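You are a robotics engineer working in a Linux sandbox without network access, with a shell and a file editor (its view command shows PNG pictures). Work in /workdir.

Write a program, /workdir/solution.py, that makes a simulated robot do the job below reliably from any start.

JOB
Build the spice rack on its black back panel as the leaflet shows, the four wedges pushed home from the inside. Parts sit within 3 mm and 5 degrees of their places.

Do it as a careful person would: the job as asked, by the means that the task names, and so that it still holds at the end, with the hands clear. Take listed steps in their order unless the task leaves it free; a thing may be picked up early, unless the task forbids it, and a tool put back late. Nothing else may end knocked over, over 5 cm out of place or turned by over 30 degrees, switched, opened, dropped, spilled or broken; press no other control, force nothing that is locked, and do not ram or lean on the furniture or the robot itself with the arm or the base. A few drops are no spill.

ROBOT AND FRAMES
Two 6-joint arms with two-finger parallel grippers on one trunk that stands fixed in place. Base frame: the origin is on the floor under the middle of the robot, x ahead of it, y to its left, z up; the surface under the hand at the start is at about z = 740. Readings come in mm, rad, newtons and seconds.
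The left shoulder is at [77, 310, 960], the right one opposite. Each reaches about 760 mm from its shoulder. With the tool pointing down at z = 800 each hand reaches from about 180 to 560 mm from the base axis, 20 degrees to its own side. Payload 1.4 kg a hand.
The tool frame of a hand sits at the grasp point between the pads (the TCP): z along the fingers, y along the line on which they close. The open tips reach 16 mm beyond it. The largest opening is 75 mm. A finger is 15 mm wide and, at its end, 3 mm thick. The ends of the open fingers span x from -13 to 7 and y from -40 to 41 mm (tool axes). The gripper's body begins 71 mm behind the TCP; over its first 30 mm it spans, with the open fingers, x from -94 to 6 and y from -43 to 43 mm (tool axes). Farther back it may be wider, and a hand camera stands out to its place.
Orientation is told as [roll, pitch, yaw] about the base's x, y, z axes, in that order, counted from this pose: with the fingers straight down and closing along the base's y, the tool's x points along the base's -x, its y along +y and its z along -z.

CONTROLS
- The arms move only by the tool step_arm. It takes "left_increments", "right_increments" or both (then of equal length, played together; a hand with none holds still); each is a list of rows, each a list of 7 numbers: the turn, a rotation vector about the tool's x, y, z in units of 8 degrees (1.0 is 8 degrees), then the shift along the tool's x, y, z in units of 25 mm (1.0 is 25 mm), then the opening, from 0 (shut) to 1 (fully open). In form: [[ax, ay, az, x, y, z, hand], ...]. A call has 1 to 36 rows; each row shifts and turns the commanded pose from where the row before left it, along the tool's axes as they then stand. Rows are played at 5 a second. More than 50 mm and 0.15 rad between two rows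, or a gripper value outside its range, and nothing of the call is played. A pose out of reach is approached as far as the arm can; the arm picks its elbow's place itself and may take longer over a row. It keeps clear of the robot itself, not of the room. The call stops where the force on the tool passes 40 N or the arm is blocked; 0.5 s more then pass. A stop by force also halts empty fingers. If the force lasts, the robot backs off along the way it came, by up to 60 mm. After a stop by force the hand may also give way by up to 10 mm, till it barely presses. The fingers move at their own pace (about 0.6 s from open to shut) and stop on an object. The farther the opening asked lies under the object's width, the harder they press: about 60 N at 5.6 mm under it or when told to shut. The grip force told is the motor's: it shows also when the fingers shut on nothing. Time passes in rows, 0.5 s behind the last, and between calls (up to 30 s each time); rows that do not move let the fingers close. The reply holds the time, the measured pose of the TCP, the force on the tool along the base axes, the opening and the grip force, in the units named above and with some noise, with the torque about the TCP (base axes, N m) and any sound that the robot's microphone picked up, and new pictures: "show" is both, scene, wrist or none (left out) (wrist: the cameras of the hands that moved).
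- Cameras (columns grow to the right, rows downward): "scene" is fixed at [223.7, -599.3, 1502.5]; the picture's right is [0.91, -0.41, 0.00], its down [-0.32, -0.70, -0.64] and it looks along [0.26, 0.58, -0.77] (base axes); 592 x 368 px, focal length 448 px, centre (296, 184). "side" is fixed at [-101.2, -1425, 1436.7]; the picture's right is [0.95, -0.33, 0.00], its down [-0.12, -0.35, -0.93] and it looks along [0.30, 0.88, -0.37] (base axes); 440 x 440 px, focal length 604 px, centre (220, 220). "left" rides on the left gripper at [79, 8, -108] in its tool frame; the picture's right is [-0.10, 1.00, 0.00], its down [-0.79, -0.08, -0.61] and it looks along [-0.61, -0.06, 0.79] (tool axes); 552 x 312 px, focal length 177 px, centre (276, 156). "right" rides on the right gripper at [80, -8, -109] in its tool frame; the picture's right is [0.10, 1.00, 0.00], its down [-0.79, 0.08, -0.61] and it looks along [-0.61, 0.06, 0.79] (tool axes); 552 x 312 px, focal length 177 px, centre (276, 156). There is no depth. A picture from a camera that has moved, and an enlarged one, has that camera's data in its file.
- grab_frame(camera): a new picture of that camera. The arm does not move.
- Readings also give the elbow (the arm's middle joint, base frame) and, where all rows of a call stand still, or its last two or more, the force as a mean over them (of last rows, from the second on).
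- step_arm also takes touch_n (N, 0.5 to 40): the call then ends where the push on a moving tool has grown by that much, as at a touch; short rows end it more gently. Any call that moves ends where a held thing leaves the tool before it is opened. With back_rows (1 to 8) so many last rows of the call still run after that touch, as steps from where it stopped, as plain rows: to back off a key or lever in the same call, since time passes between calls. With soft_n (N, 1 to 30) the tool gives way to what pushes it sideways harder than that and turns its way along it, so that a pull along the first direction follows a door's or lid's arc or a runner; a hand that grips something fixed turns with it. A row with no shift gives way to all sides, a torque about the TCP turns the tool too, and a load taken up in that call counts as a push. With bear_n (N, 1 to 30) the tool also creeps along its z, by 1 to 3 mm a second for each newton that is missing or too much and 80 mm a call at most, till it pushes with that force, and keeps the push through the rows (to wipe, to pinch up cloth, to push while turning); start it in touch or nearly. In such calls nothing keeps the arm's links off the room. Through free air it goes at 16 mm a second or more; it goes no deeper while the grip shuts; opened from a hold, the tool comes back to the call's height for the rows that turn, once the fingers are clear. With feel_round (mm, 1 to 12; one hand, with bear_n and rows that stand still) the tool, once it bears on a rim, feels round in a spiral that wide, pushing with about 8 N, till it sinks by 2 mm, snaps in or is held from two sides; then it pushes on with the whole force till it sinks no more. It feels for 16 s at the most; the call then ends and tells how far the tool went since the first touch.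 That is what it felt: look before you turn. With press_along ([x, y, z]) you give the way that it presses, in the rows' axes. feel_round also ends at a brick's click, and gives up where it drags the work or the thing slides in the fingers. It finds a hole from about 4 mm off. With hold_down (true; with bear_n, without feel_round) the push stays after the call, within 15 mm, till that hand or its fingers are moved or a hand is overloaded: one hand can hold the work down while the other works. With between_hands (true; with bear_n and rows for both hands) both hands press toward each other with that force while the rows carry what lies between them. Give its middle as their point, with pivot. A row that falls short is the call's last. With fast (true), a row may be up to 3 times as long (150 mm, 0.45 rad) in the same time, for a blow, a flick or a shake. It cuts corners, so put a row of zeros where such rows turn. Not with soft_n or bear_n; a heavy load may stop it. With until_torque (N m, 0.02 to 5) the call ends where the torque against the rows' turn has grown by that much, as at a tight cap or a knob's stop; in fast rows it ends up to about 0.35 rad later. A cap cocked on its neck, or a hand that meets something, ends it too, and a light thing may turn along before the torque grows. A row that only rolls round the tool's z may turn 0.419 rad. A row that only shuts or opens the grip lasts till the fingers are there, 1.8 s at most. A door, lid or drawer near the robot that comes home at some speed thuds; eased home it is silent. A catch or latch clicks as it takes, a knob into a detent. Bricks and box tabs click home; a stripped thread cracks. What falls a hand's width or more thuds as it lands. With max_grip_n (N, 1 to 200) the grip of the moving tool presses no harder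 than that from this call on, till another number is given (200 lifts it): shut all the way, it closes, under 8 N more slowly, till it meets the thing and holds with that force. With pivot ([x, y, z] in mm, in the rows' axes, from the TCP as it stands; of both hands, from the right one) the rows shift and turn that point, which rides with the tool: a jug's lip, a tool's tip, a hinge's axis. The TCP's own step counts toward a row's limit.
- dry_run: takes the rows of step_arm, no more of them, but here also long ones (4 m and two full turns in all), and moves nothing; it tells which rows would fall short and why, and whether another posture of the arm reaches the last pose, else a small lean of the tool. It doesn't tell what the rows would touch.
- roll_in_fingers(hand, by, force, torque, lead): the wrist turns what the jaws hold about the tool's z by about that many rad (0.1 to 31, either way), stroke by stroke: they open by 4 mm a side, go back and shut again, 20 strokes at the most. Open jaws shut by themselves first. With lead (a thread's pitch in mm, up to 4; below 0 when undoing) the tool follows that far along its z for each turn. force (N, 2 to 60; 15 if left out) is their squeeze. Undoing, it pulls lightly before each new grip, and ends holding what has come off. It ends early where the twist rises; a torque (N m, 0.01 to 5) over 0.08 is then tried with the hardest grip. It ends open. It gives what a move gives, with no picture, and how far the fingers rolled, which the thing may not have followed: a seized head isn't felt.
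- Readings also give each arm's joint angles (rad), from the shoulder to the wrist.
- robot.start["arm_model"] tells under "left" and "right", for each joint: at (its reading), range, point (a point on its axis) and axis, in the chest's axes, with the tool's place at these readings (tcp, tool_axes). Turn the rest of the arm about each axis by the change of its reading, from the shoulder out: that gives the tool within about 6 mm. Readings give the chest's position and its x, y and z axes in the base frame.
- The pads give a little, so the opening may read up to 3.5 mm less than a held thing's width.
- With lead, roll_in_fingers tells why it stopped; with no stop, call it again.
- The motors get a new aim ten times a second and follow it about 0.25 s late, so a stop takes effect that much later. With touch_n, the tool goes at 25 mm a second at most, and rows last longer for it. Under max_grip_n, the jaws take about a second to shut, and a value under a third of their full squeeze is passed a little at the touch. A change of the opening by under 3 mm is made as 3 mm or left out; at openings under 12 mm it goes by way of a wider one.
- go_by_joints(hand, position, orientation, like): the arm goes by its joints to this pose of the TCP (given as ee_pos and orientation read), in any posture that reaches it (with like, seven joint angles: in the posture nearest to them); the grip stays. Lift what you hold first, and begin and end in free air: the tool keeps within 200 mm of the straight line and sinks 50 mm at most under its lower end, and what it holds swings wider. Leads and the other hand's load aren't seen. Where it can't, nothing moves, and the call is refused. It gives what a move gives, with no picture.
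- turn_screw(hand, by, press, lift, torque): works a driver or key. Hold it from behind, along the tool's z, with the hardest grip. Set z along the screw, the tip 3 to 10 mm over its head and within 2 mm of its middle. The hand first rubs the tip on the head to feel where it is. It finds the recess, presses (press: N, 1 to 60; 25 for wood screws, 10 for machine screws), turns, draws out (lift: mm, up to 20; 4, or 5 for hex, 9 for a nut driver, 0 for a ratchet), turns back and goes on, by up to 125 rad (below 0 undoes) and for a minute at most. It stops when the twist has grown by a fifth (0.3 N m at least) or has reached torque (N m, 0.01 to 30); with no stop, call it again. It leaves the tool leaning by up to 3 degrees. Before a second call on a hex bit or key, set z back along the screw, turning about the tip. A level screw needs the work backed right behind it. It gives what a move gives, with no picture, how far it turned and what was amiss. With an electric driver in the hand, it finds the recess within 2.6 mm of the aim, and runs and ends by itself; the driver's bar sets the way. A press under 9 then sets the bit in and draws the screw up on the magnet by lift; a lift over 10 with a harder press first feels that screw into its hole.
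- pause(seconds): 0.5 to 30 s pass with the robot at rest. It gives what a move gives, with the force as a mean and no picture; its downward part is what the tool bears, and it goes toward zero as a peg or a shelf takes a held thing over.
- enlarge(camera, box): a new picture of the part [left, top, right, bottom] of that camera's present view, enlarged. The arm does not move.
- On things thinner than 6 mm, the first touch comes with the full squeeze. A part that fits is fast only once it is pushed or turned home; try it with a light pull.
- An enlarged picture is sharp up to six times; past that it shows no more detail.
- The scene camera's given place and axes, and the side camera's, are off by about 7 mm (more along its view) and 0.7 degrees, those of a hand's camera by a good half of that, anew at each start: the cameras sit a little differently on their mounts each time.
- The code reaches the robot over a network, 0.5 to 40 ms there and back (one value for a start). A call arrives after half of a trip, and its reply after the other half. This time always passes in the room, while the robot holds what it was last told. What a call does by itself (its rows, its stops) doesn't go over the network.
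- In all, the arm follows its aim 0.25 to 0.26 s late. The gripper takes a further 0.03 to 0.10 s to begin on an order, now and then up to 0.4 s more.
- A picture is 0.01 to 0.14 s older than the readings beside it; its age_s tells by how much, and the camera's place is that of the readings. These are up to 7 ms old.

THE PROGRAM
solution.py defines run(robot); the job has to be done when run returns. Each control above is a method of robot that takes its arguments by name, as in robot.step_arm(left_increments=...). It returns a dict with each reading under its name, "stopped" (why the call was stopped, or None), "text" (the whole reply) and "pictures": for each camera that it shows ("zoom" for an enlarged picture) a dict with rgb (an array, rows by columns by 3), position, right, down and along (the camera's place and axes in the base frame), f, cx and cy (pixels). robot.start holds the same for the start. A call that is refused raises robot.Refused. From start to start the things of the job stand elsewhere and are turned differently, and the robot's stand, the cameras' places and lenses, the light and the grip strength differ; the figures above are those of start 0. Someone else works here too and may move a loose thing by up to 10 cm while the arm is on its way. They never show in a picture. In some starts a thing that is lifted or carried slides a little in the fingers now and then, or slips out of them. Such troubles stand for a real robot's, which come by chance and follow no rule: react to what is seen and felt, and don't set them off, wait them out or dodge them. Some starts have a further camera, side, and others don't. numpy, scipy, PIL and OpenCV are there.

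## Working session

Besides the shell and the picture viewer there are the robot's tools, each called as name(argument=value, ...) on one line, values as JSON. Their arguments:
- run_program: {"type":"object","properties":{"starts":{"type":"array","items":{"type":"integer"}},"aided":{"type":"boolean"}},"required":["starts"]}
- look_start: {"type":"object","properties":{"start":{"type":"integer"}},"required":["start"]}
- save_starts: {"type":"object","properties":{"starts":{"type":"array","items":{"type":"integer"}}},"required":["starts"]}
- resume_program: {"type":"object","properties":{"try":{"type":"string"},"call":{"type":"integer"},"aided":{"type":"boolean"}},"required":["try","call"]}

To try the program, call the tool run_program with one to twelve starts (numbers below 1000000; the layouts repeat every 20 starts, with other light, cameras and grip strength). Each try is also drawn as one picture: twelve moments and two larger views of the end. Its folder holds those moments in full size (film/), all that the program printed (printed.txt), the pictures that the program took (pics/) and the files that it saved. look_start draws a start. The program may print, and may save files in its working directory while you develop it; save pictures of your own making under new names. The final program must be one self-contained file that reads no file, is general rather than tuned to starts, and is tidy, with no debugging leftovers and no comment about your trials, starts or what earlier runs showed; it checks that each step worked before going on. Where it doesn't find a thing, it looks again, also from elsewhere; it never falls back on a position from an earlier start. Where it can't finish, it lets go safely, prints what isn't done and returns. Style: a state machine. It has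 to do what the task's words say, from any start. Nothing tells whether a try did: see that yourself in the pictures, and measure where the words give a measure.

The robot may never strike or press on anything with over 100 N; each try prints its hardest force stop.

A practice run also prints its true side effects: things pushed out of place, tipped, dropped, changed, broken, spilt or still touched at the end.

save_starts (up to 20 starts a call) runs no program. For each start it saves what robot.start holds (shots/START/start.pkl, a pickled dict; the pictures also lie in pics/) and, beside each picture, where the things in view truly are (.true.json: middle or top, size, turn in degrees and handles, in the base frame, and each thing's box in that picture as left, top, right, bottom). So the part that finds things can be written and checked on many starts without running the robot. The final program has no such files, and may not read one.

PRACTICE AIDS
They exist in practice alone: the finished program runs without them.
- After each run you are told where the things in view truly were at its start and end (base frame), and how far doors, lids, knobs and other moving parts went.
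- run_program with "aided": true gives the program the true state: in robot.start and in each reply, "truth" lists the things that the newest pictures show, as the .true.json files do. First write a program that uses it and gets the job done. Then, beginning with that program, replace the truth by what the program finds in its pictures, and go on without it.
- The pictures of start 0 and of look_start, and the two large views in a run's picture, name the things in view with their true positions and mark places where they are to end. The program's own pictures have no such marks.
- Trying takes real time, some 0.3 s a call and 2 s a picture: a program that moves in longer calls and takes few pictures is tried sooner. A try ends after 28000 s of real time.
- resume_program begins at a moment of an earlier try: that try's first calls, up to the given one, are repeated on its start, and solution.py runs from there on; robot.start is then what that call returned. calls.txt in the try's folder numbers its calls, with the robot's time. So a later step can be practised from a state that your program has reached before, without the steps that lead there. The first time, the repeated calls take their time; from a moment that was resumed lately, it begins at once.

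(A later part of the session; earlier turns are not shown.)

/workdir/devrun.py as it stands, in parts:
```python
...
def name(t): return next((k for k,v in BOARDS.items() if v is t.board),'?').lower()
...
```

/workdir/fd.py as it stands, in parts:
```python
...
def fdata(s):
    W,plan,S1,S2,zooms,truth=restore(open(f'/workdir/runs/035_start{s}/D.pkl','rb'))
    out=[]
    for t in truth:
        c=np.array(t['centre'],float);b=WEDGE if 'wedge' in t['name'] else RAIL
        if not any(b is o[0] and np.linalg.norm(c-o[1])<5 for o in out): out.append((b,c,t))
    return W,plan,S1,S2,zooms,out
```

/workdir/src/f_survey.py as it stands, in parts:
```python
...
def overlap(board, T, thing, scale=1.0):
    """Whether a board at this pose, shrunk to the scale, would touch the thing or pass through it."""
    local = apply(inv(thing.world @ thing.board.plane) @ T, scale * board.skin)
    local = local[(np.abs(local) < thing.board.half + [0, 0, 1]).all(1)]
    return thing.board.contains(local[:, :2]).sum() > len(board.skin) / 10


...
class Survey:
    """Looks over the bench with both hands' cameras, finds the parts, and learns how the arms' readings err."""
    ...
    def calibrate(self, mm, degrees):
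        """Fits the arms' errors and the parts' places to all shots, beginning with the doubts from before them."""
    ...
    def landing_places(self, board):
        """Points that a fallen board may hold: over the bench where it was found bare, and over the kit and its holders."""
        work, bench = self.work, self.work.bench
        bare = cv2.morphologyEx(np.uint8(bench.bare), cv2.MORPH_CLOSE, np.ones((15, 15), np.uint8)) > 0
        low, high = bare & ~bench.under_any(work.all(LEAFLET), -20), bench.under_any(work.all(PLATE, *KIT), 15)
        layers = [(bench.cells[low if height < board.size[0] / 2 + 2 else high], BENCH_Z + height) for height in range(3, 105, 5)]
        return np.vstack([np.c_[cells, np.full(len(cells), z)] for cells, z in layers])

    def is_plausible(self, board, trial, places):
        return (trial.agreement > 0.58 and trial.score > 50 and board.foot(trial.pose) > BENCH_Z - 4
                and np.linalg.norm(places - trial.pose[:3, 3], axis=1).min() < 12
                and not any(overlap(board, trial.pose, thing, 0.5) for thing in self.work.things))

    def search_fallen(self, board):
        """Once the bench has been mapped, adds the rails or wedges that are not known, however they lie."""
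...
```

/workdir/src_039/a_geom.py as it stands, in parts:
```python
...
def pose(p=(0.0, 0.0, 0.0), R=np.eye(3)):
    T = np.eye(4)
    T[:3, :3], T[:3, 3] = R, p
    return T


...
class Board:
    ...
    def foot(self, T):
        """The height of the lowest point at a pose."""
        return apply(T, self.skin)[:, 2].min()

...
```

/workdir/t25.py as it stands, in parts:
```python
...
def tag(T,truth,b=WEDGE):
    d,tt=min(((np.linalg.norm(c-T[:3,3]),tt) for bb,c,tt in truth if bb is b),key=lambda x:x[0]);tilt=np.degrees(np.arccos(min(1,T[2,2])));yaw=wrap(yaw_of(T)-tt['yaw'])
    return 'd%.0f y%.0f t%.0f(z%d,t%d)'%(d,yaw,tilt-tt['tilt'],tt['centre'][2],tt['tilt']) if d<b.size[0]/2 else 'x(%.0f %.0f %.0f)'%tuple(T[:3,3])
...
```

```bash
cd /workdir; cat src/g_job.py | sed -n 340,650p
```

```text
        errand = self.errand
        if errand:
            self.plan.distrust[errand.part.board][errand.choice] += 2
            self.plan.bad_spots += [errand.target] if errand.hand.held and not errand.slot else []
        if isinstance(trouble, Lost) and trouble.part is not self.back:
            self.plan.forget(trouble.part)

    # -- finding things and choosing

    def prepare(self):
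        """Finds how each camera sits on its hand, against another background if the fingers do not stand out."""
        for hand in self.hands:
            for heading in (-30, 30, 0):
                if self.work.find_mount(hand):
                    break
                self.work.travel(hand, shift(330, hand.side * 250, 960) @ rot("z", heading) @ DOWN)
        return self.survey

    def survey(self):
        self.surveys, self.errand = self.surveys + 1, None
        missing = Survey.go_round(self.work, self.surveys - 1).run()
        if BACK in missing or missing and self.surveys == 1:
            raise Setback(f"a {NAMES[missing[0]]} cannot be found")
        self.plan.adopt_mounted()
        return self.choose

    def choose(self):
        plan = self.plan
        self.errand = plan.pressing_errand()
        if self.errand:
            return self.take_hold_again
        if not plan.open_slots():
            return self.inspect
        site = plan.building_site() if self.drawings < self.MOST_DRAWINGS else self.back.world
        self.errand = plan.tidying_errand(site)
        if self.errand:
            return self.pick_up
        if self.drawings < self.MOST_DRAWINGS:
            self.errand = plan.clearing_errand(site)
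            if self.errand:
                return self.pick_up
            self.errand = None if site is self.back.world else plan.drawing_errand(site)
            if self.errand:
                return self.draw_back_near
            self.drawings = self.MOST_DRAWINGS
        self.errand = plan.building_errand()
        return self.pick_up

    # -- moving parts about

    def draw_back_near(self):
        """Pinches the back panel between a slot and its edge and slides it to the building site."""
        back, site, hand, grasp = self.back, self.errand.target, self.errand.hand, self.errand.grasp
        self.drawings += 1
        self.work.close_on(hand, back, grasp)
        asked = back.world
        for _ in range(7):
            distance, angle = gap(back.world, site)
            if distance < 8 and angle < 3:
                break
            T = self.plan.way_to(site)[int(np.ceil(12 * min(1, 45 / distance, 9 / (angle + 0.01))))]
            lead = to_vector(inv(back.world) @ asked)
            asked = T @ from_vector(np.r_[lead[:3].clip(-20, 20), lead[3:].clip(-0.1, 0.1)])
            hand.glide(asked @ grasp.tool, speed=50)
            back.local = levelled(hand.pose @ inv(grasp.tool), site[2, 3])
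            self.belief.put(back, on_bench(5, 3))
            if self.work.look([hand], [back])[back] != SEEN:
                break
        hand.glide(hand.pose)
        self.work.open_and_leave(hand)
        self.belief.widen(back, on_bench(2, 1.5))
        if self.work.look([hand], [back], slips={back: on_bench(10, 6)})[back] != SEEN:
            raise Lost(back)
        return self.choose

    def pick_up(self):
        errand = self.errand
        self.work.take(errand.hand, errand.part, errand.grasp)
        self.work.carry(errand.hand, LIFT @ errand.part.world, speed=50)
        return self.line_up if errand.slot else self.put_down

    def put_down(self):
        self.plan.stopovers[self.errand.part] += 1
        self.work.put_down(self.errand.hand, self.errand.target)
        return self.choose

    # -- working a part into its place

    def place(self):
        return self.back.world @ self.errand.target @ self.errand.trim

    def rack(self):
        return [self.back] + self.plan.mounted()

    def pose_for(self, stroke):
        return self.place() @ self.errand.fitting.pose(self.errand.mirror, stroke)

    def misses(self, stroke):
        errand = self.errand
        return errand.fitting.misses(errand.mirror, errand.fitting.pose(errand.mirror, stroke), inv(self.place()) @ errand.part.world)

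    def look_at_joint(self, play):
        """Looks at the held part and the rack, and returns the stage that the part has got to."""
        errand = self.errand
        self.belief.widen(self.back, on_bench(1.5 * play, 0.6 * play))
        verdicts = self.work.look_at_held(errand.hand, self.rack(), errand.fitting.ends, play)
        if verdicts.pop(errand.part) != SEEN:
            raise Setback(f"a {NAMES[errand.part.board]} cannot be made out in the fingers")
        if SEEN not in verdicts.values():
            raise Lost(self.back)
        return errand.fitting.stage_at(errand.mirror, inv(self.place()) @ errand.part.world)

    def easiest_mirror(self):
        """The way of tilting the part that leaves the arm most room; after a jam, the other way if there is room."""
        errand, obstacles = self.errand, self.work.obstacles()
        hand, fitting = errand.hand, errand.fitting

        def ease(mirror):
            tool = self.place() @ fitting.pose(mirror, fitting.stages[0].pushes[0]) @ inv(errand.part.local)
            room = min(hand.postures([tool])[1][0], 0.3) + min(obstacles.clearance(tool, hand.width), 3) / 10
            return room - 0.2 * (mirror is errand.mirror and errand.jams % 2 == 0)
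        return max(fitting.mirrors, key=ease)

    def line_up(self):
        """Brings the part before its place, and the other hand to where it can watch."""
        errand = self.errand
        hand, fitting, entry = errand.hand, errand.fitting, self.place() @ errand.fitting.entry
        errand.mirror, errand.stage = self.easiest_mirror(), None
        self.work.bring(hand, entry)
        if not fitting.bed:
            poses = [self.pose_for(fitting.stages[0].aim), entry, self.place()]
            tools = np.array(poses) @ inv(errand.part.local)
            self.work.eyes = self.work.watch(hand, [*tools, tools[-1] @ HOVER], apply(poses[0], fitting.ends), entry[:3, 1])
        self.look_at_joint(1.5)
        errand.stage = 0
        return self.feel_bed if fitting.bed else self.insert

    def feel_bed(self):
        """Sets the part's leading edge on the bed that it is to slide over, and notes the height that it shows there."""
        errand = self.errand
        self.work.touch_down(errand.hand, self.pose_for(errand.fitting.bed))
        self.look_at_joint(0.5)
        errand.trim = errand.trim @ shift(z=-self.misses(errand.fitting.bed)[0, 2])
        return self.insert

    def home_in(self, stage):
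        """Runs the held part up to a pose, again and again, until it is felt and seen to end in line.
        The joints stick in small moves, but a run from the same way ends in the same place."""
        hand = self.errand.hand
        for attempt in range(10):
            self.work.carry(hand, *[self.pose_for(stage.run_up)] * 2, self.pose_for(stage.aim), speed=30)
            slack = np.array(stage.slack) * (1 + attempt / 8)
            if (np.abs(self.misses(stage.aim)) < slack).all():
                self.look_at_joint(0.2)
                if (np.abs(self.misses(stage.aim)) < 1.2 * slack).all():
                    break
            if hand.is_bearing():
                break
            hand.allow_for_lag(0.7 if attempt < 3 else 0.4)

    def push(self, strokes):
        """Plays the strokes, and returns the stage that the part has got to."""
        errand, axes = self.errand, self.place()[:3, :3]
        for stroke in strokes:
            T = self.pose_for(stroke)
            push = (axes @ (stroke.force * errand.mirror), apply(T, errand.fitting.ends.mean(0) * errand.mirror))
            self.work.carry(errand.hand, T, T, speed=35, pushes=[push] * 2)
        return self.look_at_joint(0.7)

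    def insert(self):
        """Takes the part through one stage of its way in."""
        errand, fitting = self.errand, self.errand.fitting
        stage = fitting.stages[errand.stage]
        if stage.aim:
            self.home_in(stage)
        reached = self.push(stage.pushes)
        if reached <= errand.stage:
            last = stage.pushes[-1]
            reached = self.push(swaying(last._replace(force=np.multiply(last.force, 1.5)), fitting.sway))
        jammed, errand.stage = reached <= errand.stage, reached
        if reached == len(fitting.stages):
            return self.release
        return self.back_off if jammed else self.insert

    def draw_back_to(self, distance):
        """Draws the part straight back until it is felt and seen to be that far from home."""
        errand, way = self.errand, self.errand.fitting.way
        for _ in range(6):
            left = distance - (self.misses(Stroke((0, 0, 0))) @ way).min()
            if left < 3:
                return
            now = inv(self.place()) @ errand.part.world
            self.work.carry(errand.hand, *[self.place() @ shift(*-min(left, 25) * way) @ now] * 2, speed=40)
            self.look_at_joint(0.7)
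            errand.hand.allow_for_lag(0.5)
        raise Setback(f"a {NAMES[errand.part.board]} does not come back out")

    def back_off(self):
        """After a jam: tries the stage again, the first one from afar. A part that is nearly home is let go."""
        errand, fitting = self.errand, self.errand.fitting
        errand.jams += 1
        if not fitting.stages[errand.stage].aim:
            return self.release if errand.jams >= 3 else self.insert
        if errand.jams >= self.MOST_JAMS:
            raise Setback(f"a {NAMES[errand.part.board]} does not go in")
        if errand.stage > 0:
            return self.insert
        self.draw_back_to(-fitting.entry[:3, 3] @ fitting.way)
        return self.line_up

    def check_seats(self, slots, points):
        """Looks how the slots' parts sit. Those that are home count as exactly there."""
        for slot in slots:
            self.belief.put(slot.part, FITTINGS[slot.board].play())
        slips = {slot.part: FITTINGS[slot.board].play(3) for slot in slots}
        verdicts = self.work.look(self.work.eyes, self.rack(), self.work.close_ups(self.back, points), slips)
        for slot in slots:
            if slot.is_home():
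                slot.part.local = slot.place
                self.belief.put(slot.part, SEATED)
        return verdicts

    def release(self):
        """Lets the part go and looks whether it sits in its place."""
        errand = self.errand
        hand, part, slot, way = errand.hand, errand.part, errand.slot, errand.fitting.way
        short = shift(*-way * max(0, (self.misses(Stroke((0, 0, 0))) @ way).mean()))
        self.work.carry(hand, self.place() @ short)
        slot.part, slot.place = part, errand.target
        self.work.let_go(hand, slot.place @ short, self.back, SEATED)
        self.belief.widen(self.back, on_bench(3, 1.5))
        if self.check_seats([slot], apply(slot.place, errand.fitting.ends))[part] == MISSING:
            raise Lost(part)
        return self.choose

    def take_hold_again(self):
        """Grips a mounted part that is not quite home."""
        errand = self.errand
        self.work.take(errand.hand, errand.part, errand.grasp)
        errand.slot.part, errand.mirror = None, errand.fitting.mirrors[0]
        errand.stage = min(self.look_at_joint(1.0), len(errand.fitting.stages) - 1)
        return self.insert if errand.stage else self.back_off

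    # -- checking, recovering and ending

    def inspect(self):
        """Looks at the whole rack, with each hand from its own end, and goes by the mean of both looks."""
        work, slots, looks = self.work, self.plan.slots, []
        self.inspections += 1
        for hand in self.hands:
            work.make_way_for(hand)
            end = SIDE_X * np.sign(hand.side * self.back.world[1, 0])
            points = np.array([(end, y, 80) for y in RAIL_Y])
            work.eyes = work.watch(work.other(hand), [work.other(hand).pose], apply(self.back.world, points), self.back.world[:3, 1])
            self.belief.widen(self.back, on_bench(2, 1))
            verdicts = self.check_seats(slots, points)
            looks.append([(verdicts[slot.part], slot.part.local) for slot in slots])
        for slot, (one, first), (other, second) in zip(slots, *looks):
            if one == other == MISSING and slot.board is WEDGE:
                raise Lost(slot.part)
            slot.part.local = between(first, second, [0.5])[0]
        return None if all(slot.is_home() for slot in slots) or self.inspections >= 3 else self.choose

    def recover(self):
        """Frees the hands, and then has the bench looked over."""
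        for hand in self.hands:
            if hand.held and hand.is_holding():
                self.riddances += 1
                if self.riddances <= self.MOST_RIDDANCES:
                    return self.set_aside
                hand.lower_until_touch()
            if hand.held:
                part, hand.held = hand.held, None
                self.plan.forget(part)
            if hand.grasp:
                self.work.open_and_leave(hand)
        self.riddances = 0
        return self.survey

    def set_aside(self):
        """Takes the held part out of the rack and puts it down where it can be taken afresh."""
        errand, fitting = self.errand, self.errand.fitting
        if errand.stage is not None:
            errand.stage = None
            self.draw_back_to(-fitting.entry[:3, 3] @ fitting.way)
        self.work.make_way_for(errand.hand)
        self.errand = self.plan.riddance_errand(errand)
        if self.errand is None:
            self.errand, errand.jams = errand, 0
            return self.line_up if errand.slot else self.put_down
        self.put_down()
        return self.recover

    def finish(self):
        """Lets go of what is still held, on whatever is below it, clears the hands away and tells what is not done."""
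        for hand in self.hands:
            with contextlib.suppress(*self.troubles):
                if hand.held:
                    hand.lower_until_touch()
            with contextlib.suppress(*self.troubles):
                hand.held = None
                if hand.grasp:
                    self.work.open_and_leave(hand)
        for hand in self.hands * 2:
            with contextlib.suppress(*self.troubles):
                self.work.park(hand)
        undone = collections.Counter(NAMES[slot.board] for slot in self.plan.slots if not slot.is_home())
        print("Not done: " + ", ".join(f"{n} x {name}" for name, n in undone.items()) if undone else "The spice rack is built.")
```

```bash
cd /workdir; cat exp6.py; cat devrun.py; cat t31.py; cat t32.py; cat t27.py; cat fd.py
```

```text
import sys;sys.path.insert(0,'/workdir')
from devrun import *
def run(robot):
    rng=np.random.default_rng(start_no());left=[rng.integers(0,4)];fo=Hand.follow
    def follow(h,route):
        if h.held and h.held.board is WEDGE:
            left[0]-=1
            if left[0]==-1:
                k=rng.integers(1,max(2,min(len(route),34)-1));rows=[];h.aim=h.read
                for i,reading in enumerate(h.linkage.forward(route)[:min(36,k+3)]):
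                    step=to_vector(inv(h.aim)@reading);h.aim=reading
                    rows.append([*np.degrees(step[3:])/8,*step[:3]/25,0 if i<k else (h.grasp.width+8)/75])
                print('\nDROP row',k,'of',len(route),'at',(h.pose_at(route[min(k,len(route)-1)])@h.held.local)[:3,3].round())
                h._read(h.robot.step_arm(**{h.name+'_increments':np.round(rows,5).tolist()},show='none'));h.aim=h.read;h.grip(0)
                raise Setback('forced slip')
        return fo(h,route)
    Hand.follow=follow
    sr=Survey.run;N=[0]
    def srun(S):
        N[0]+=1
        if 1<N[0]<5:
            with open(f'S{N[0]}.pkl','wb') as f: pickler(f,S.work.robot).dump(S)
        return sr(S)
    Survey.run=srun
    def tweak(J): J.MOST_SETBACKS=6
    whole(robot,tweak)
import sys,os,re,pickle,json,time
sys.path.insert(0,'/workdir')
from dev import *
import dev
M=load('abcdefg')
def start_no(): return int(re.search(r'start(\d+)',os.getcwd()).group(1))
LIMIT=[2200,55];T0=time.time()
class Budget(BaseException): pass
class Counted:
    def __init__(s,robot,n=0): s._r=robot;s.n=n;s.start=robot.start;s.Refused=robot.Refused;s.last=robot.start
    def __getattr__(s,k):
        if k.startswith('__'): raise AttributeError(k)
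        f=getattr(s._r,k)
        def g(**a):
            if s.n>LIMIT[0] or time.time()-T0>LIMIT[1]*60: print('END BUDGET');raise Budget()
            r=f(**a);s.n+=1;s.last=r
            for line in r.get('text','').split('\n'):
                if re.search('reach|short|sound|thud|click|left the|slip|stopped',line): print(' TEXT c%d'%s.n,line[:200].replace('out of reach, approached as far as the arm can',''))
            return r
        return g
BOARDS={k:v for k,v in M.__dict__.items() if isinstance(v,M.Board)}
def pickler(f,robot):
    class P(pickle.Pickler):
        def persistent_id(s,o):
            if o is robot and o is not None: return 'robot'
            if isinstance(o,M.Board): return next(k for k,v in BOARDS.items() if v is o)
    return P(f)
def restore(f,robot=None):
    class U(pickle.Unpickler):
        def persistent_load(s,k): return robot if k=='robot' else BOARDS[k]
    return U(f).load()
def fmt(T):
    from scipy.spatial.transform import Rotation
    return '(%.1f %.1f %.1f | %.1f %.1f %.1f)'%(*T[:3,3],*Rotation.from_matrix(T[:3,:3]).as_euler('xyz',degrees=True))
def name(t): return next((k for k,v in BOARDS.items() if v is t.board),'?').lower()
LOOKS=[0];QUIET=[False];NOTE=['']
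def hook(robot):
    ab=M.Belief.absorb;st=M.Fit.step;un=M.Fit.undo;stu=M.Workplace.study;enl=M.Hand.enlarged;PICS=[];FITS=[];LAST=[None]
    def step(s,views,*a,**k):
        s.views=views
        if s not in FITS and QUIET[0] is not True: FITS.append(s)
        return st(s,views,*a,**k)
    def absorb(s,fit): LAST[0]=(fit,fit.drift().reshape(-1,6));ab(s,fit)
    def enlarged(h,box): p=enl(h,box);PICS.append(p);return p
    def study(W,shots,targets,close_ups=(),slips=None,turns=()):
        if QUIET[0] is True: FITS.clear();return stu(W,shots,targets,close_ups,slips,turns)
        import io
        PICS.clear();FITS.clear();LAST[0]=None;buf=io.BytesIO();pickler(buf,robot).dump((W,shots,targets,slips,[c() for c in close_ups]))
        seen=stu(W,shots,targets,close_ups,slips,turns);LOOKS[0]+=1
        fit,d=LAST[0] or (FITS[-1],np.zeros((len(FITS[-1].nodes),6)))
        main=[t for t in (slips or targets[:1]) if t.board is not BACK or len(targets)==1][:1] or targets[:1];f=fit.found.get(main[0],0) if seen[main[0]]==SEEN else -(seen[main[0]]==HIDDEN)
        big=' '.join('%s %.1f/%.1f'%(name(n) if n.board else 'f',np.linalg.norm(x[:3]),np.degrees(np.linalg.norm(x[3:]))) for n,x in zip(fit.nodes,d) if np.linalg.norm(x[:3])>2.5 or np.linalg.norm(x[3:])>.025)
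        rival=' rival%+.0f'%(FITS[1].score-FITS[0].score) if len(FITS)>1 and len(FITS[1].targets)==len(FITS[0].targets) and FITS[1].score-FITS[0].score>8 else ''
        drop=' '.join('-'+name(t) for t in targets if t not in fit.targets or LAST[0] is None)
        NOTE[0]=' L%d(%.2f%s%s%s)'%(LOOKS[0],f,rival,' '+big if big else '',' '+drop if drop else '')
        if not QUIET[0]: print(NOTE[0],end='')
        os.makedirs('L',exist_ok=True)
        if 0<=f<.7 or rival or big: pickle.dump((buf.getvalue(),list(PICS)),open(f'L/{LOOKS[0]}.pkl','wb'))
        ims=[draw(M,v,fit.things,fit.targets) for v in fit.views];grid(ims,2 if len(ims)>1 else 1,f'L/{LOOKS[0]}.jpg')
        return seen
    M.Belief.absorb=absorb;M.Fit.step=step;M.Workplace.study=study;M.Hand.enlarged=enlarged
def seed_truth(W,s,mm=3,deg=2):
    rng=np.random.default_rng(s)
    for n in truth_nodes(M,start_truth(s)):
        W.add(n.board,n.local@M.shift(*rng.normal(0,mm,2))@M.rot('z',rng.normal(0,deg)*(n.board in(M.WEDGE,M.RAIL,M.BACK))),M.on_bench(mm*1.5,deg*1.5))
globals().update({k:v for k,v in M.__dict__.items() if not k.startswith('__')})
def seed_fixtures(W,s):
    for t in list(W.things):
        if t.board in(SIDE,SHELF,DIVIDER): W.add_holder(t)
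    xh=[t for t in W.things if t.board is SIDE][0].world[0,3]
    lf=[t for t in start_truth(s) if t['name']=='leaflet']
    c,yaw=(lf[0]['centre'],lf[0]['yaw']) if lf else ((xh+284,-20),-93)
    W.add(LEAFLET,shift(c[0],c[1],740)@rot('z',yaw)@shift(y=-97)@rot('x',-27)@shift(z=148.5))
    for h in W.hands: h.overhead=EXTRACTOR+np.mean([p.world[:3,3] for p in W.all(PLATE)],axis=0)
    b=W.bench;b.bare=(b.cells[...,0]>xh-265)&(b.cells[...,0]<xh+200)&(b.cells[...,1]>-440)&(b.cells[...,1]<390)
STATES=('survey','recover','choose','draw_back_near','pick_up','put_down','line_up','feel_bed','insert','back_off','release','take_hold_again','inspect','set_aside','finish')
def gname(e): 
    g=e.grasp;T=g.tool;return '%s %s u%.0f turn%.0f tilt%.0f'%(e.hand.name,name(e.part),(T@[1,0,16,1])[0],yaw_of(T@DOWN),-np.degrees(np.arcsin(T[2,0])))+(' slew%d'%g.slew if g.slew else '')
def trace(robot):
    def wrap_(n):
        f=getattr(Job,n)
        def g(self):
            t=time.time();c=robot.n
            if n!='choose': print(('\n ' if n not in('line_up','put_down','feel_bed') else ' ')+n+('%d'%self.errand.stage if n=='insert' else '')+f' c{c}',end='')
            QUIET[0]=n=='survey'
            try: r=f(self)
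            finally:
                QUIET[0]=False
                if n=='survey': print(' %.0fs'%(time.time()-t),compare(self.work,start_no()) if self.surveys==1 else ' '.join('%s(%.0f %.0f %.0f|%.0f)'%(name(p),*p.world[:3,3],yaw_of(p.world)) for p in self.work.all(*KIT) if p.parent is None),end='')
            e=self.errand
            if n=='choose': print(f'\nchoose {time.time()-t:.0f}s',*((gname(e),'cost %.1f'%e.cost,'from (%.0f %.0f|%.0f)'%(*e.part.world[:2,3],yaw_of(e.part.world)),'SLOT' if e.slot else 'to','(%.0f %.0f|%.0f)'%(*e.target[:2,3],yaw_of(e.target))) if e else ()),end='')
            if n=='line_up': print(' eyes',len(self.work.eyes),'mirror',e.mirror.min(),end='')
            if n=='feel_bed': print(' trim %.1f'%e.trim[2,3],end='')
            return r
        g.__name__=n;setattr(Job,n,g)
    for n in STATES: wrap_(n)
    pu=Job.push;ho=Job.home_in;car=Workplace.carry;la=Job.look_at_joint;td=Workplace.touch_down;ih=Slot.is_home;cs=Job.check_seats;CUR=[None];N=[0]
    def where(J):
        e=J.errand;m=e.mirror;p=apply(inv(J.place())@e.part.world,e.fitting.ends*m)-e.fitting.ends*m
        return '['+'|'.join('%.1f %.1f %.1f'%tuple(x*m) for x in p)+']'
    def push(J,strokes):
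        print(' push',end='');CUR[0]=J
        try: r=pu(J,strokes)
        finally: CUR[0]=None
        print(where(J)+' Fz%.0f ->%d'%(J.errand.hand.force[2],r),end='');return r
    def home_in(J,stage):
        N[0]=0;QUIET[0]=2
        try: ho(J,stage)
        finally: QUIET[0]=False
        print(' home*%d'%N[0]+NOTE[0]+where(J)+' Fz%.0f'%J.errand.hand.force[2],end='')
    def carry(W,h,*a,**k):
        car(W,h,*a,**k);N[0]+=1
        if CUR[0]=='td': print(' td(%.1f %.0fN)'%(h.pose[2,3]-(a[-1]@inv(h.held.local))[2,3],h.force[2]),end='')
        elif CUR[0]: print(where(CUR[0]),end='')
    def touch_down(W,*a):
        CUR[0]='td'
        try: td(W,*a)
        finally: CUR[0]=None
    def check_seats(J,slots,points):
        look=Workplace.look;offs=[]
        def lk(W,*a,**k):
            r=look(W,*a,**k);offs.extend('%.1f'%np.linalg.norm(FITTINGS[s.board].misses(1,s.place,s.part.local),axis=1).max()+{SEEN:'',HIDDEN:'?',MISSING:'!'}[r[s.part]] for s in slots);return r
        Workplace.look=lk
        try: return cs(J,slots,points)
        finally: Workplace.look=look;print(' off',*offs,end='')
    Job.push=push;Job.home_in=home_in;Workplace.carry=carry;Workplace.touch_down=touch_down;Job.check_seats=check_seats
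def compare(W,s):
    out=[]
    for t in truth_nodes(M,start_truth(s)):
        c=[x for x in W.things if x.board is t.board];x=min(c,key=lambda x:np.linalg.norm((x.world-t.world)[:3,3]),default=None)
        if x is None: out.append(name(t)+' NONE');continue
        a=wrap(yaw_of(x.world)-yaw_of(t.world));a=wrap(2*a)/2 if t.board in(RAIL,SHELF,DIVIDER) else a
        out.append('%s %.1f/%.1f'%(name(t)[:2],np.linalg.norm((x.world-t.world)[:3,3]),a))
    return ' '.join(out)
def whole(robot,tweak=None):
    out=sys.stdout;sys.stdout=log=open('log.txt','w',buffering=1);t=time.time()
    try:
        robot=Counted(robot);hook(robot);trace(robot);J=Job(robot)
        if tweak: tweak(J)
        J.run();print('END c%d'%robot.n,len(J.plan.mounted()),'mounted; real %.0f min cpu %.0f s'%((time.time()-t)/60,time.process_time()))
    except Budget: pass
    finally:
        sys.stdout=out;log.close()
        L=open('log.txt').read();print('back_offs',L.count('back_off'),'again',L.count('take_hold_again'),'|',' | '.join(x[:90] for x in re.findall('(?:Setback|END|Not done).*',L))[-700:])
from t25 import *
for s in map(int,sys.argv[1:]):
    W,plan,S1,S2,zooms,truth=fdata(s);S=Survey(W,S1);W.things=[x for x in W.things if x.board not in(RAIL,WEDGE)];S.calibrate(3,1.5)
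    print(s,[(tt['centre'],tt['tilt']) for b,c,tt in truth if b is RAIL])
    for poses in Evidence(S.shots,W.things,RAIL).candidates(S.landing_places(),4):
        for T in poses:
            slack = 1 + 150 / 254
            free = S.trial(RAIL, T, spread(2, [4, slack, slack]));T2=W.at_rest(RAIL,free.pose);flat=S.trial(RAIL,T2,play_at_rest(T2,2.5,slack))
            if max(free.agreement,flat.agreement)>.45: print('  %s -> %.0f/%.2f %s %s; flat %.0f/%.2f %s %s'%(tag(T,truth,RAIL),free.score,free.agreement,tag(free.pose,truth,RAIL),S.is_plausible(RAIL,free),flat.score,flat.agreement,tag(flat.pose,truth,RAIL),S.is_plausible(RAIL,flat)))
    for t in S.trials_of_standing(RAIL,4):
        if t.agreement>.45: print('  standing %.0f/%.2f %s'%(t.score,t.agreement,tag(t.pose,truth,RAIL)))
from t25 import *
s=114
W,plan,S1,S2,zooms,truth=fdata(s);S=Survey(W,S1);W.things=[x for x in W.things if x.board not in(RAIL,WEDGE)];S.calibrate(3,1.5)
tf=Survey.trial_of_fallen
def tr(S,b,T):
    t=tf(S,b,T);print('  ',tag(T,truth,RAIL),'%.0f/%.2f'%(t.score,t.agreement),tag(t.pose,truth,RAIL),S.is_plausible(b,t,S.landing_places(b)));return t
Survey.trial_of_fallen=tr
S.search_fallen(RAIL);print([fmt(r.world) for r in W.all(RAIL)],[t for b,c,t in truth if b is RAIL])
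grid([draw(M,v,W.things,W.all(RAIL)) for v in S.views[6:]],2,'v/z.png')
from fd import *
for s in map(int,sys.argv[1:]):
    W,plan,S1,S2,zooms,truth=fdata(s);S=Survey(W,S1);t=time.time();W.things=[x for x in W.things if x.board not in(RAIL,WEDGE)];miss=S.run();line=[]
    for b,c,tt in truth:
        x=min(W.all(b),key=lambda x:np.linalg.norm(x.world[:3,3]-c),default=None);d=np.linalg.norm(x.world[:3,3]-c) if x else 999
        tag='%s(z%d,t%d)'%('r' if b is RAIL else 'w',c[2],tt['tilt'])
        if d>b.size[0]/2: line.append(tag+' NONE');continue
        T=x.world;tilt=np.degrees(np.arccos(min(1,T[2,2])));yaw=wrap(yaw_of(T)-tt['yaw']);t0=tt['tilt']
        if b is RAIL: t0=min(t0,180-t0);yaw=wrap(2*yaw)/2
        line.append(tag+' d%.0f y%.0f t%.0f'%(d,yaw,tilt-t0))
    false=[name(x)+fmt(x.world) for x in W.all(RAIL,WEDGE) if min(np.linalg.norm(x.world[:3,3]-c) for b,c,_ in truth if b is x.board)>x.board.size[0]/2]
    print(s,'%.0fs'%(time.time()-t),' | '.join(line),'FALSE' if false else '',*false,flush=True)
    with open(f'v/found{s}.pkl','wb') as f: pickler(f,None).dump((W,plan))
"""fallen-part data of run 035"""
from devrun import *
STARTS=[100,102,103,104,106,107,109,111,113,114,117,118]
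def fdata(s):
    W,plan,S1,S2,zooms,truth=restore(open(f'/workdir/runs/035_start{s}/D.pkl','rb'))
    out=[]
    for t in truth:
        c=np.array(t['centre'],float);b=WEDGE if 'wedge' in t['name'] else RAIL
        if not any(b is o[0] and np.linalg.norm(c-o[1])<5 for o in out): out.append((b,c,t))
    return W,plan,S1,S2,zooms,out
```

```bash
cd /workdir; export OMP_NUM_THREADS=1 OPENBLAS_NUM_THREADS=1; cat > t33.py <<'E'
from t25 import *
for s in map(int,sys.argv[1:]):
    W,plan,S1,S2,zooms,truth=fdata(s);S=Survey(W,S1);W.things=[x for x in W.things if x.board not in(RAIL,WEDGE)];S.calibrate(3,1.5)
    tf=Survey.trial_of_fallen
    def tr(S,b,T):
        t=tf(S,b,T);pl=S.landing_places(b)
        if t.agreement>.55: print('  ',tag(T,truth,RAIL),'%.0f/%.2f'%(t.score,t.agreement),tag(t.pose,truth,RAIL),S.is_plausible(b,t,pl),'foot %.1f'%b.foot(t.pose),'dist %.1f'%np.linalg.norm(pl-t.pose[:3,3],axis=1).min(),[name(x) for x in S.work.things if overlap(b,t.pose,x,.5)],fmt(t.pose))
        return t
    Survey.trial_of_fallen=tr
    print(s);S.search_fallen(RAIL);Survey.trial_of_fallen=tf
E
python3 t33.py 114
```

```text
114
   d3 y179 t7(z757,t19) 496/0.83 d1 y-180 t-0(z757,t19) True foot 741.5 dist 1.7 [] (464.3 -322.4 757.6 | -18.3 -3.1 -169.9)
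   d4 y-1 t8(z757,t19) 500/0.81 d1 y0 t-0(z757,t19) True foot 741.5 dist 1.7 [] (464.2 -322.4 757.6 | 18.3 3.1 10.1)
   d11 y1 t9(z785,t19) 441/0.75 d3 y-1 t1(z785,t19) False foot 734.8 dist 2.2 [] (350.8 -245.8 782.6 | -2.4 19.9 -78.6)
   x(751 -131 831) 122/0.60 x(758 -128 830) False foot 799.2 dist 22.5 [] (757.5 -128.4 829.8 | 1.1 -11.8 3.6)
```

```bash
cd /workdir; cat src/e_work.py
```

```text
# ---------------------------------------------------------------- looking, taking and putting down

def on_bench(mm, degrees):
    return spread([mm, mm, 0.15], [0.1, 0.1, degrees])


SEATED = spread(0.25, 0.15)
SEEN, MISSING, HIDDEN = "seen", "missing", "hidden"


class Lost(Setback):
    """A part is not where it was thought to be."""

    def __init__(self, part):
        super().__init__(f"a {NAMES[part.board]} is not where it was")
        self.part = part


def play_at_rest(T, mm, degrees):
    """Covariance, in its own frame, of a part's shift and turn on what it lies on. One that leans may go any way."""
    gain = adjoint(pose(R=T[:3, :3].T))
    return gain @ on_bench(mm, degrees) @ gain.T if gap(T, flattened(T))[1] < 1 else spread(mm, degrees)


def is_upright(part):
    return part.world[2, 2] > 0.98


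def play_in_fingers(part, mm, degrees):
    """Covariance, in the part's frame, of a slide and a twist between the pads."""
    gain = adjoint(inv(part.local))
    return gain @ spread([mm, 0.4, mm], [0.7, degrees, 0.7]) @ gain.T


class Workplace:
    """The two hands and what they know of the bench."""

    FAINT, PLAIN = 0.4, 0.85
    CLEARLY_BETTER = 15.0

    def __init__(self, robot):
        self.robot, self.belief, self.bench = robot, Belief(), BenchMap()
        self.hands = [Hand(robot, name, self.belief) for name in ("left", "right")]
        self.things, self.back, self.clutter, self.eyes = [], None, np.zeros((0, 3)), []

    def add(self, board, T, cov=None, parent=None):
        thing = Node(T, parent, board)
        self.things.append(thing)
        if cov is not None:
            self.belief.put(thing, cov)
        return thing

    def remove(self, thing):
        self.things.remove(thing)
        self.belief.forget(thing)

    def add_holder(self, part):
        """Adds the plate and the cleats that keep a board upright."""
        self.add(PLATE, levelled(part.world, BENCH_Z + 3))
        for way in (-1, 1):
            self.add(CLEAT, levelled(part.world, BENCH_Z + 17) @ shift(y=way * (part.board.size[1] / 2 + 5)))

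    def all(self, *boards):
        return [t for t in self.things if t.board in boards]

    def standing(self, *but):
        """All things that no hand holds."""
        return [t for t in self.things if t not in but and t not in [hand.held for hand in self.hands]]

    def obstacles(self, *but):
        return Obstacles(self.standing(*but), self.clutter)

    def parts_near(self, T, distance, *but):
        return [t for t in self.standing(*but) if t.board not in FIXTURES
                and np.linalg.norm(apply(t.world, t.board.skin) - T[:3, 3], axis=1).min() < distance]

    def at_rest(self, board, T):
        """The pose laid flat on the bench, or on the thing below it whose top is nearer to its foot."""
        T = flattened(T)
        skins = [apply(t.world, t.board.skin) for t in self.standing()]
        tops = [skin[:, 2].max() for skin in skins if np.linalg.norm(skin[:, :2] - T[:2, 3], axis=1).min() < board.size[0] / 2]
        return board.set_on(min([BENCH_Z] + tops, key=lambda z: abs(z - board.foot(T))), T)

    # -- looking

    def find_mount(self, hand):
        box = hand.shoot().view().box_round(apply(hand.pose, block((8, -10), (-48, 48), (16, -12))), 3)
        view = View(hand.enlarged(box), hand.camera)
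        fit = FingerFit(hand, view).step([view], 8, 30, 200).loosen(8).step([view], 8, 8)
        if fit.found[fit.fingers] > 0.5:
            self.belief.absorb(fit)
        else:
            fit.undo()
        self.belief.forget(fit.fingers)
        return fit.found[fit.fingers] > 0.5

    def study(self, shots, targets, close_ups=(), slips=None, twins=()):
        """Fits the targets to a shot from one hand or from each, and to close-ups of some points while the shots
        are new. The slips give, for some targets, how far they may have gone if they no longer fit where they were,
        and the twins, the turns of theirs that they might be mistaken for.
        Returns, for each target, whether it is seen, missing or hidden."""
        wide, near, targets = [shot.view() for shot in shots], [], list(targets)
        verdicts = dict.fromkeys(targets, MISSING)

        def fitted(belief):
            fit = Fit(belief, targets, self.things, wide)
            fit.step(wide, 8, 35, 150).loosen(8).step(wide, 6, 10)
            if close_ups:
                near[:] = near or [shot.close_up(view.box_round(points())) for shot, view in zip(shots, wide) for points in close_ups]
                fit.loosen(8).step(wide + near, 8, 28, 40)
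            return fit.loosen(4).step(wide + near, 8, 10).loosen(2).step(wide + near, 8, 5).undo()

        def rival(turn):
            bold, places = Belief().become(self.belief), {thing: thing.local for thing in slips}
            for thing, cov in slips.items():
                thing.local = thing.local @ turn
                bold.widen(thing, cov)
            fit = fitted(bold)
            for thing, T in places.items():
                thing.local = T
            return fit.score - self.CLEARLY_BETTER, fit, bold

        while targets:
            fit, belief = fitted(self.belief), self.belief
            if slips and (twins or min(fit.found[t] for t in slips) < self.PLAIN):
                _, fit, belief = max([(fit.score, fit, belief), *map(rival, [np.eye(4), *twins])], key=lambda r: r[0])
            missing = [t for t in targets if fit.count[t] >= 8 and fit.found[t] < self.FAINT]
            if not missing:
                self.belief.become(belief).absorb(fit.redo())
                verdicts.update({t: SEEN if fit.count[t] >= 8 else HIDDEN for t in targets})
                break
            targets.remove(min(missing, key=fit.found.get))
            slips = {t: cov for t, cov in (slips or {}).items() if t in targets}
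        return verdicts

    def look(self, hands, targets, close_ups=(), slips=None, twins=()):
        shots = [hand.shoot(*[other for other in hands if other is not hand]) for hand in hands]
        verdicts = self.study(shots, targets, close_ups, slips, twins)
        for hand in hands:
            hand.keep_correction()
        return verdicts

    @staticmethod
    def close_ups(part, points):
        """For each of some points of a part, a function that tells what a close-up of it has to show."""
        return [lambda p=p: apply(part.world, p + np.array(block((-32, 32), (-24, 24), (-12, 34)))) for p in points]

    # -- moving

    def swing(self, hand, target):
        """Brings the tool near a pose, round the things on the bench."""
        load = hand.held and Solid(apply(hand.held.local, hand.held.board.corners()), 2)
        goal, margin = (result[0] for result in hand.postures([target]))
        for detour in (0, 0.4, 1.0) if margin > 0 else ():
            with contextlib.suppress(OutOfReach):
                return hand.follow(find_route(hand, goal, self.obstacles(), load, detour))
        raise OutOfReach(f"the {hand.name} arm cannot get to where it is needed")

    def travel(self, hand, target):
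        self.swing(hand, target)
        hand.settle(target, 2.0, 0.8)

    def park(self, hand):
        rest = shift(300, hand.side * 370, 980) @ rot("z", hand.side * 10) @ DOWN
        if gap(hand.pose, rest)[0] > 20:
            self.swing(hand, rest)

    def other(self, hand):
        return self.hands[hand is self.hands[0]]

    def make_way_for(self, hand):
        self.park(self.other(hand))

    def watch(self, hand, tools, points, facing):
        """Brings the other hand to where its camera sees the points that this hand works on from the tool poses.
        Returns the hands that can look."""
        watcher = self.other(hand)
        T = viewpoint(watcher, hand, tools, points, facing, self.standing(), self.obstacles())
        watcher.opening = watcher.FULL_OPENING
        if T is not None:
            with contextlib.suppress(OutOfReach):
                self.swing(watcher, T)
                return [hand, watcher]
        self.park(watcher)
        return [hand]

    # -- taking and letting go

    def close_on(self, hand, part, grasp):
        """Closes the hand on a part, looking at it on the way."""
        self.make_way_for(hand)
        hand.opening, planned = grasp.opening, part.world
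        self.travel(hand, planned @ grasp.approach @ HOVER)
        hand.grasp, self.eyes = grasp, [hand]
        close_ups = self.close_ups(part, [grasp.approach[:3, 3] - [0, 0, 14]])
        doubts = [END_FOR_END if is_upright(part) else OTHER_FACE] if part.board is WEDGE and not part.parent else []
        for height, twins in ((28, doubts), (0, [])):
            self.belief.widen(part, play_at_rest(planned, 1.5, 1.5))
            if self.look([hand], [part], close_ups, {part: play_at_rest(planned, 10, 8)}, twins)[part] != SEEN:
                raise Lost(part)
            if np.any(np.array(gap(planned, part.world)) > (25, 20)):
                raise Setback(f"a {NAMES[part.board]} lies otherwise than was thought")
            hand.glide(part.world @ grasp.approach @ shift(z=-height))
            hand.settle(part.world @ grasp.approach @ shift(z=-height))
        hand.grip(0)
        if not hand.is_holding():
            raise Lost(part)

    def take(self, hand, part, grasp):
        """Grips a part, which the fingers centre and turn into line, and looks at it there before it is lifted."""
        self.close_on(hand, part, grasp)
        hand.held = part
        part.attach(hand.frame)
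        twist = to_vector(inv(grasp.approach) @ inv(part.local)) * [1, 0, 1, 0, 1, 0]
        part.local = inv(grasp.tool @ from_vector(twist))
        self.belief.put(part, play_in_fingers(part, 1.5 + abs(grasp.slew) / 10, 1.5))
        if self.look_at_held(hand, [], [grasp.tool[:3, 3] - [0, 0, 14]], 0)[part] == MISSING:
            hand.held = None
            raise Lost(part)

    def carry(self, hand, *targets, **options):
        """Moves the held part along straight lines through poses."""
        hand.glide(*[T @ inv(hand.held.local) for T in targets], **options)
        self.check_hold(hand)

    def bring(self, hand, T):
        """Carries the held part to a pose, round the things on the bench."""
        self.travel(hand, T @ inv(hand.held.local))
        self.check_hold(hand)

    @staticmethod
    def check_hold(hand):
        if not hand.is_holding():
            raise Setback(f"a {NAMES[hand.held.board]} has slipped out of the fingers")

    def look_at_held(self, hand, company, points, play):
        """Looks at the held part, which has this much play since the last look unless it has slid."""
        part = hand.held
        self.belief.widen(part, play_in_fingers(part, play, play))
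        return self.look(self.eyes, [part] + company, self.close_ups(part, points), {part: play_in_fingers(part, 7, 6)})

    def touch_down(self, hand, T):
        """Lowers the held part to a pose, and on until the hand stays behind its command because the part bears."""
        tool = T @ inv(hand.held.local)
        self.carry(hand, shift(z=9) @ T)
        hand.settle(shift(z=9) @ tool, 1.2, 0.7)
        if hand.is_bearing():
            return
        for depth in range(4, 20, 3):
            self.carry(hand, shift(z=-depth) @ T, speed=28)
            if hand.pose[2, 3] - tool[2, 3] + depth > 3.2:
                break

    def put_down(self, hand, T):
        part, company = hand.held, self.parts_near(T, 120)
        foot = np.array([[0, 0, -part.board.size[2] / 2]])
        self.eyes = [hand]
        self.bring(hand, LIFT @ T)
        if self.look_at_held(hand, company, foot, 1.0)[part] == MISSING:
            self.leave_below(hand)
            raise Lost(part)
        self.touch_down(hand, T)
        hand.glide(hand.pose)
        T = self.at_rest(part.board, shift(z=(T - part.world)[2, 3]) @ part.world)
        self.let_go(hand, T, None, play_at_rest(T, 2, 3))
        if self.look([hand], [part] + company, self.close_ups(part, foot), {part: play_at_rest(T, 8, 8)})[part] != SEEN:
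            raise Lost(part)

    def leave_below(self, hand):
        """Sets the held part on whatever is below it."""
        hand.lower_until_touch()
        hand.held = None
        self.open_and_leave(hand)

    def let_go(self, hand, local, parent, cov):
        part, hand.held = hand.held, None
        part.local, part.parent = local, parent
        self.belief.put(part, cov)
        self.open_and_leave(hand)

    @staticmethod
    def open_and_leave(hand):
        opening, hand.grasp, hand.aim = hand.grasp.opening, None, hand.read
        hand.grip(opening)
        hand.glide(hand.pose @ HOVER)
```

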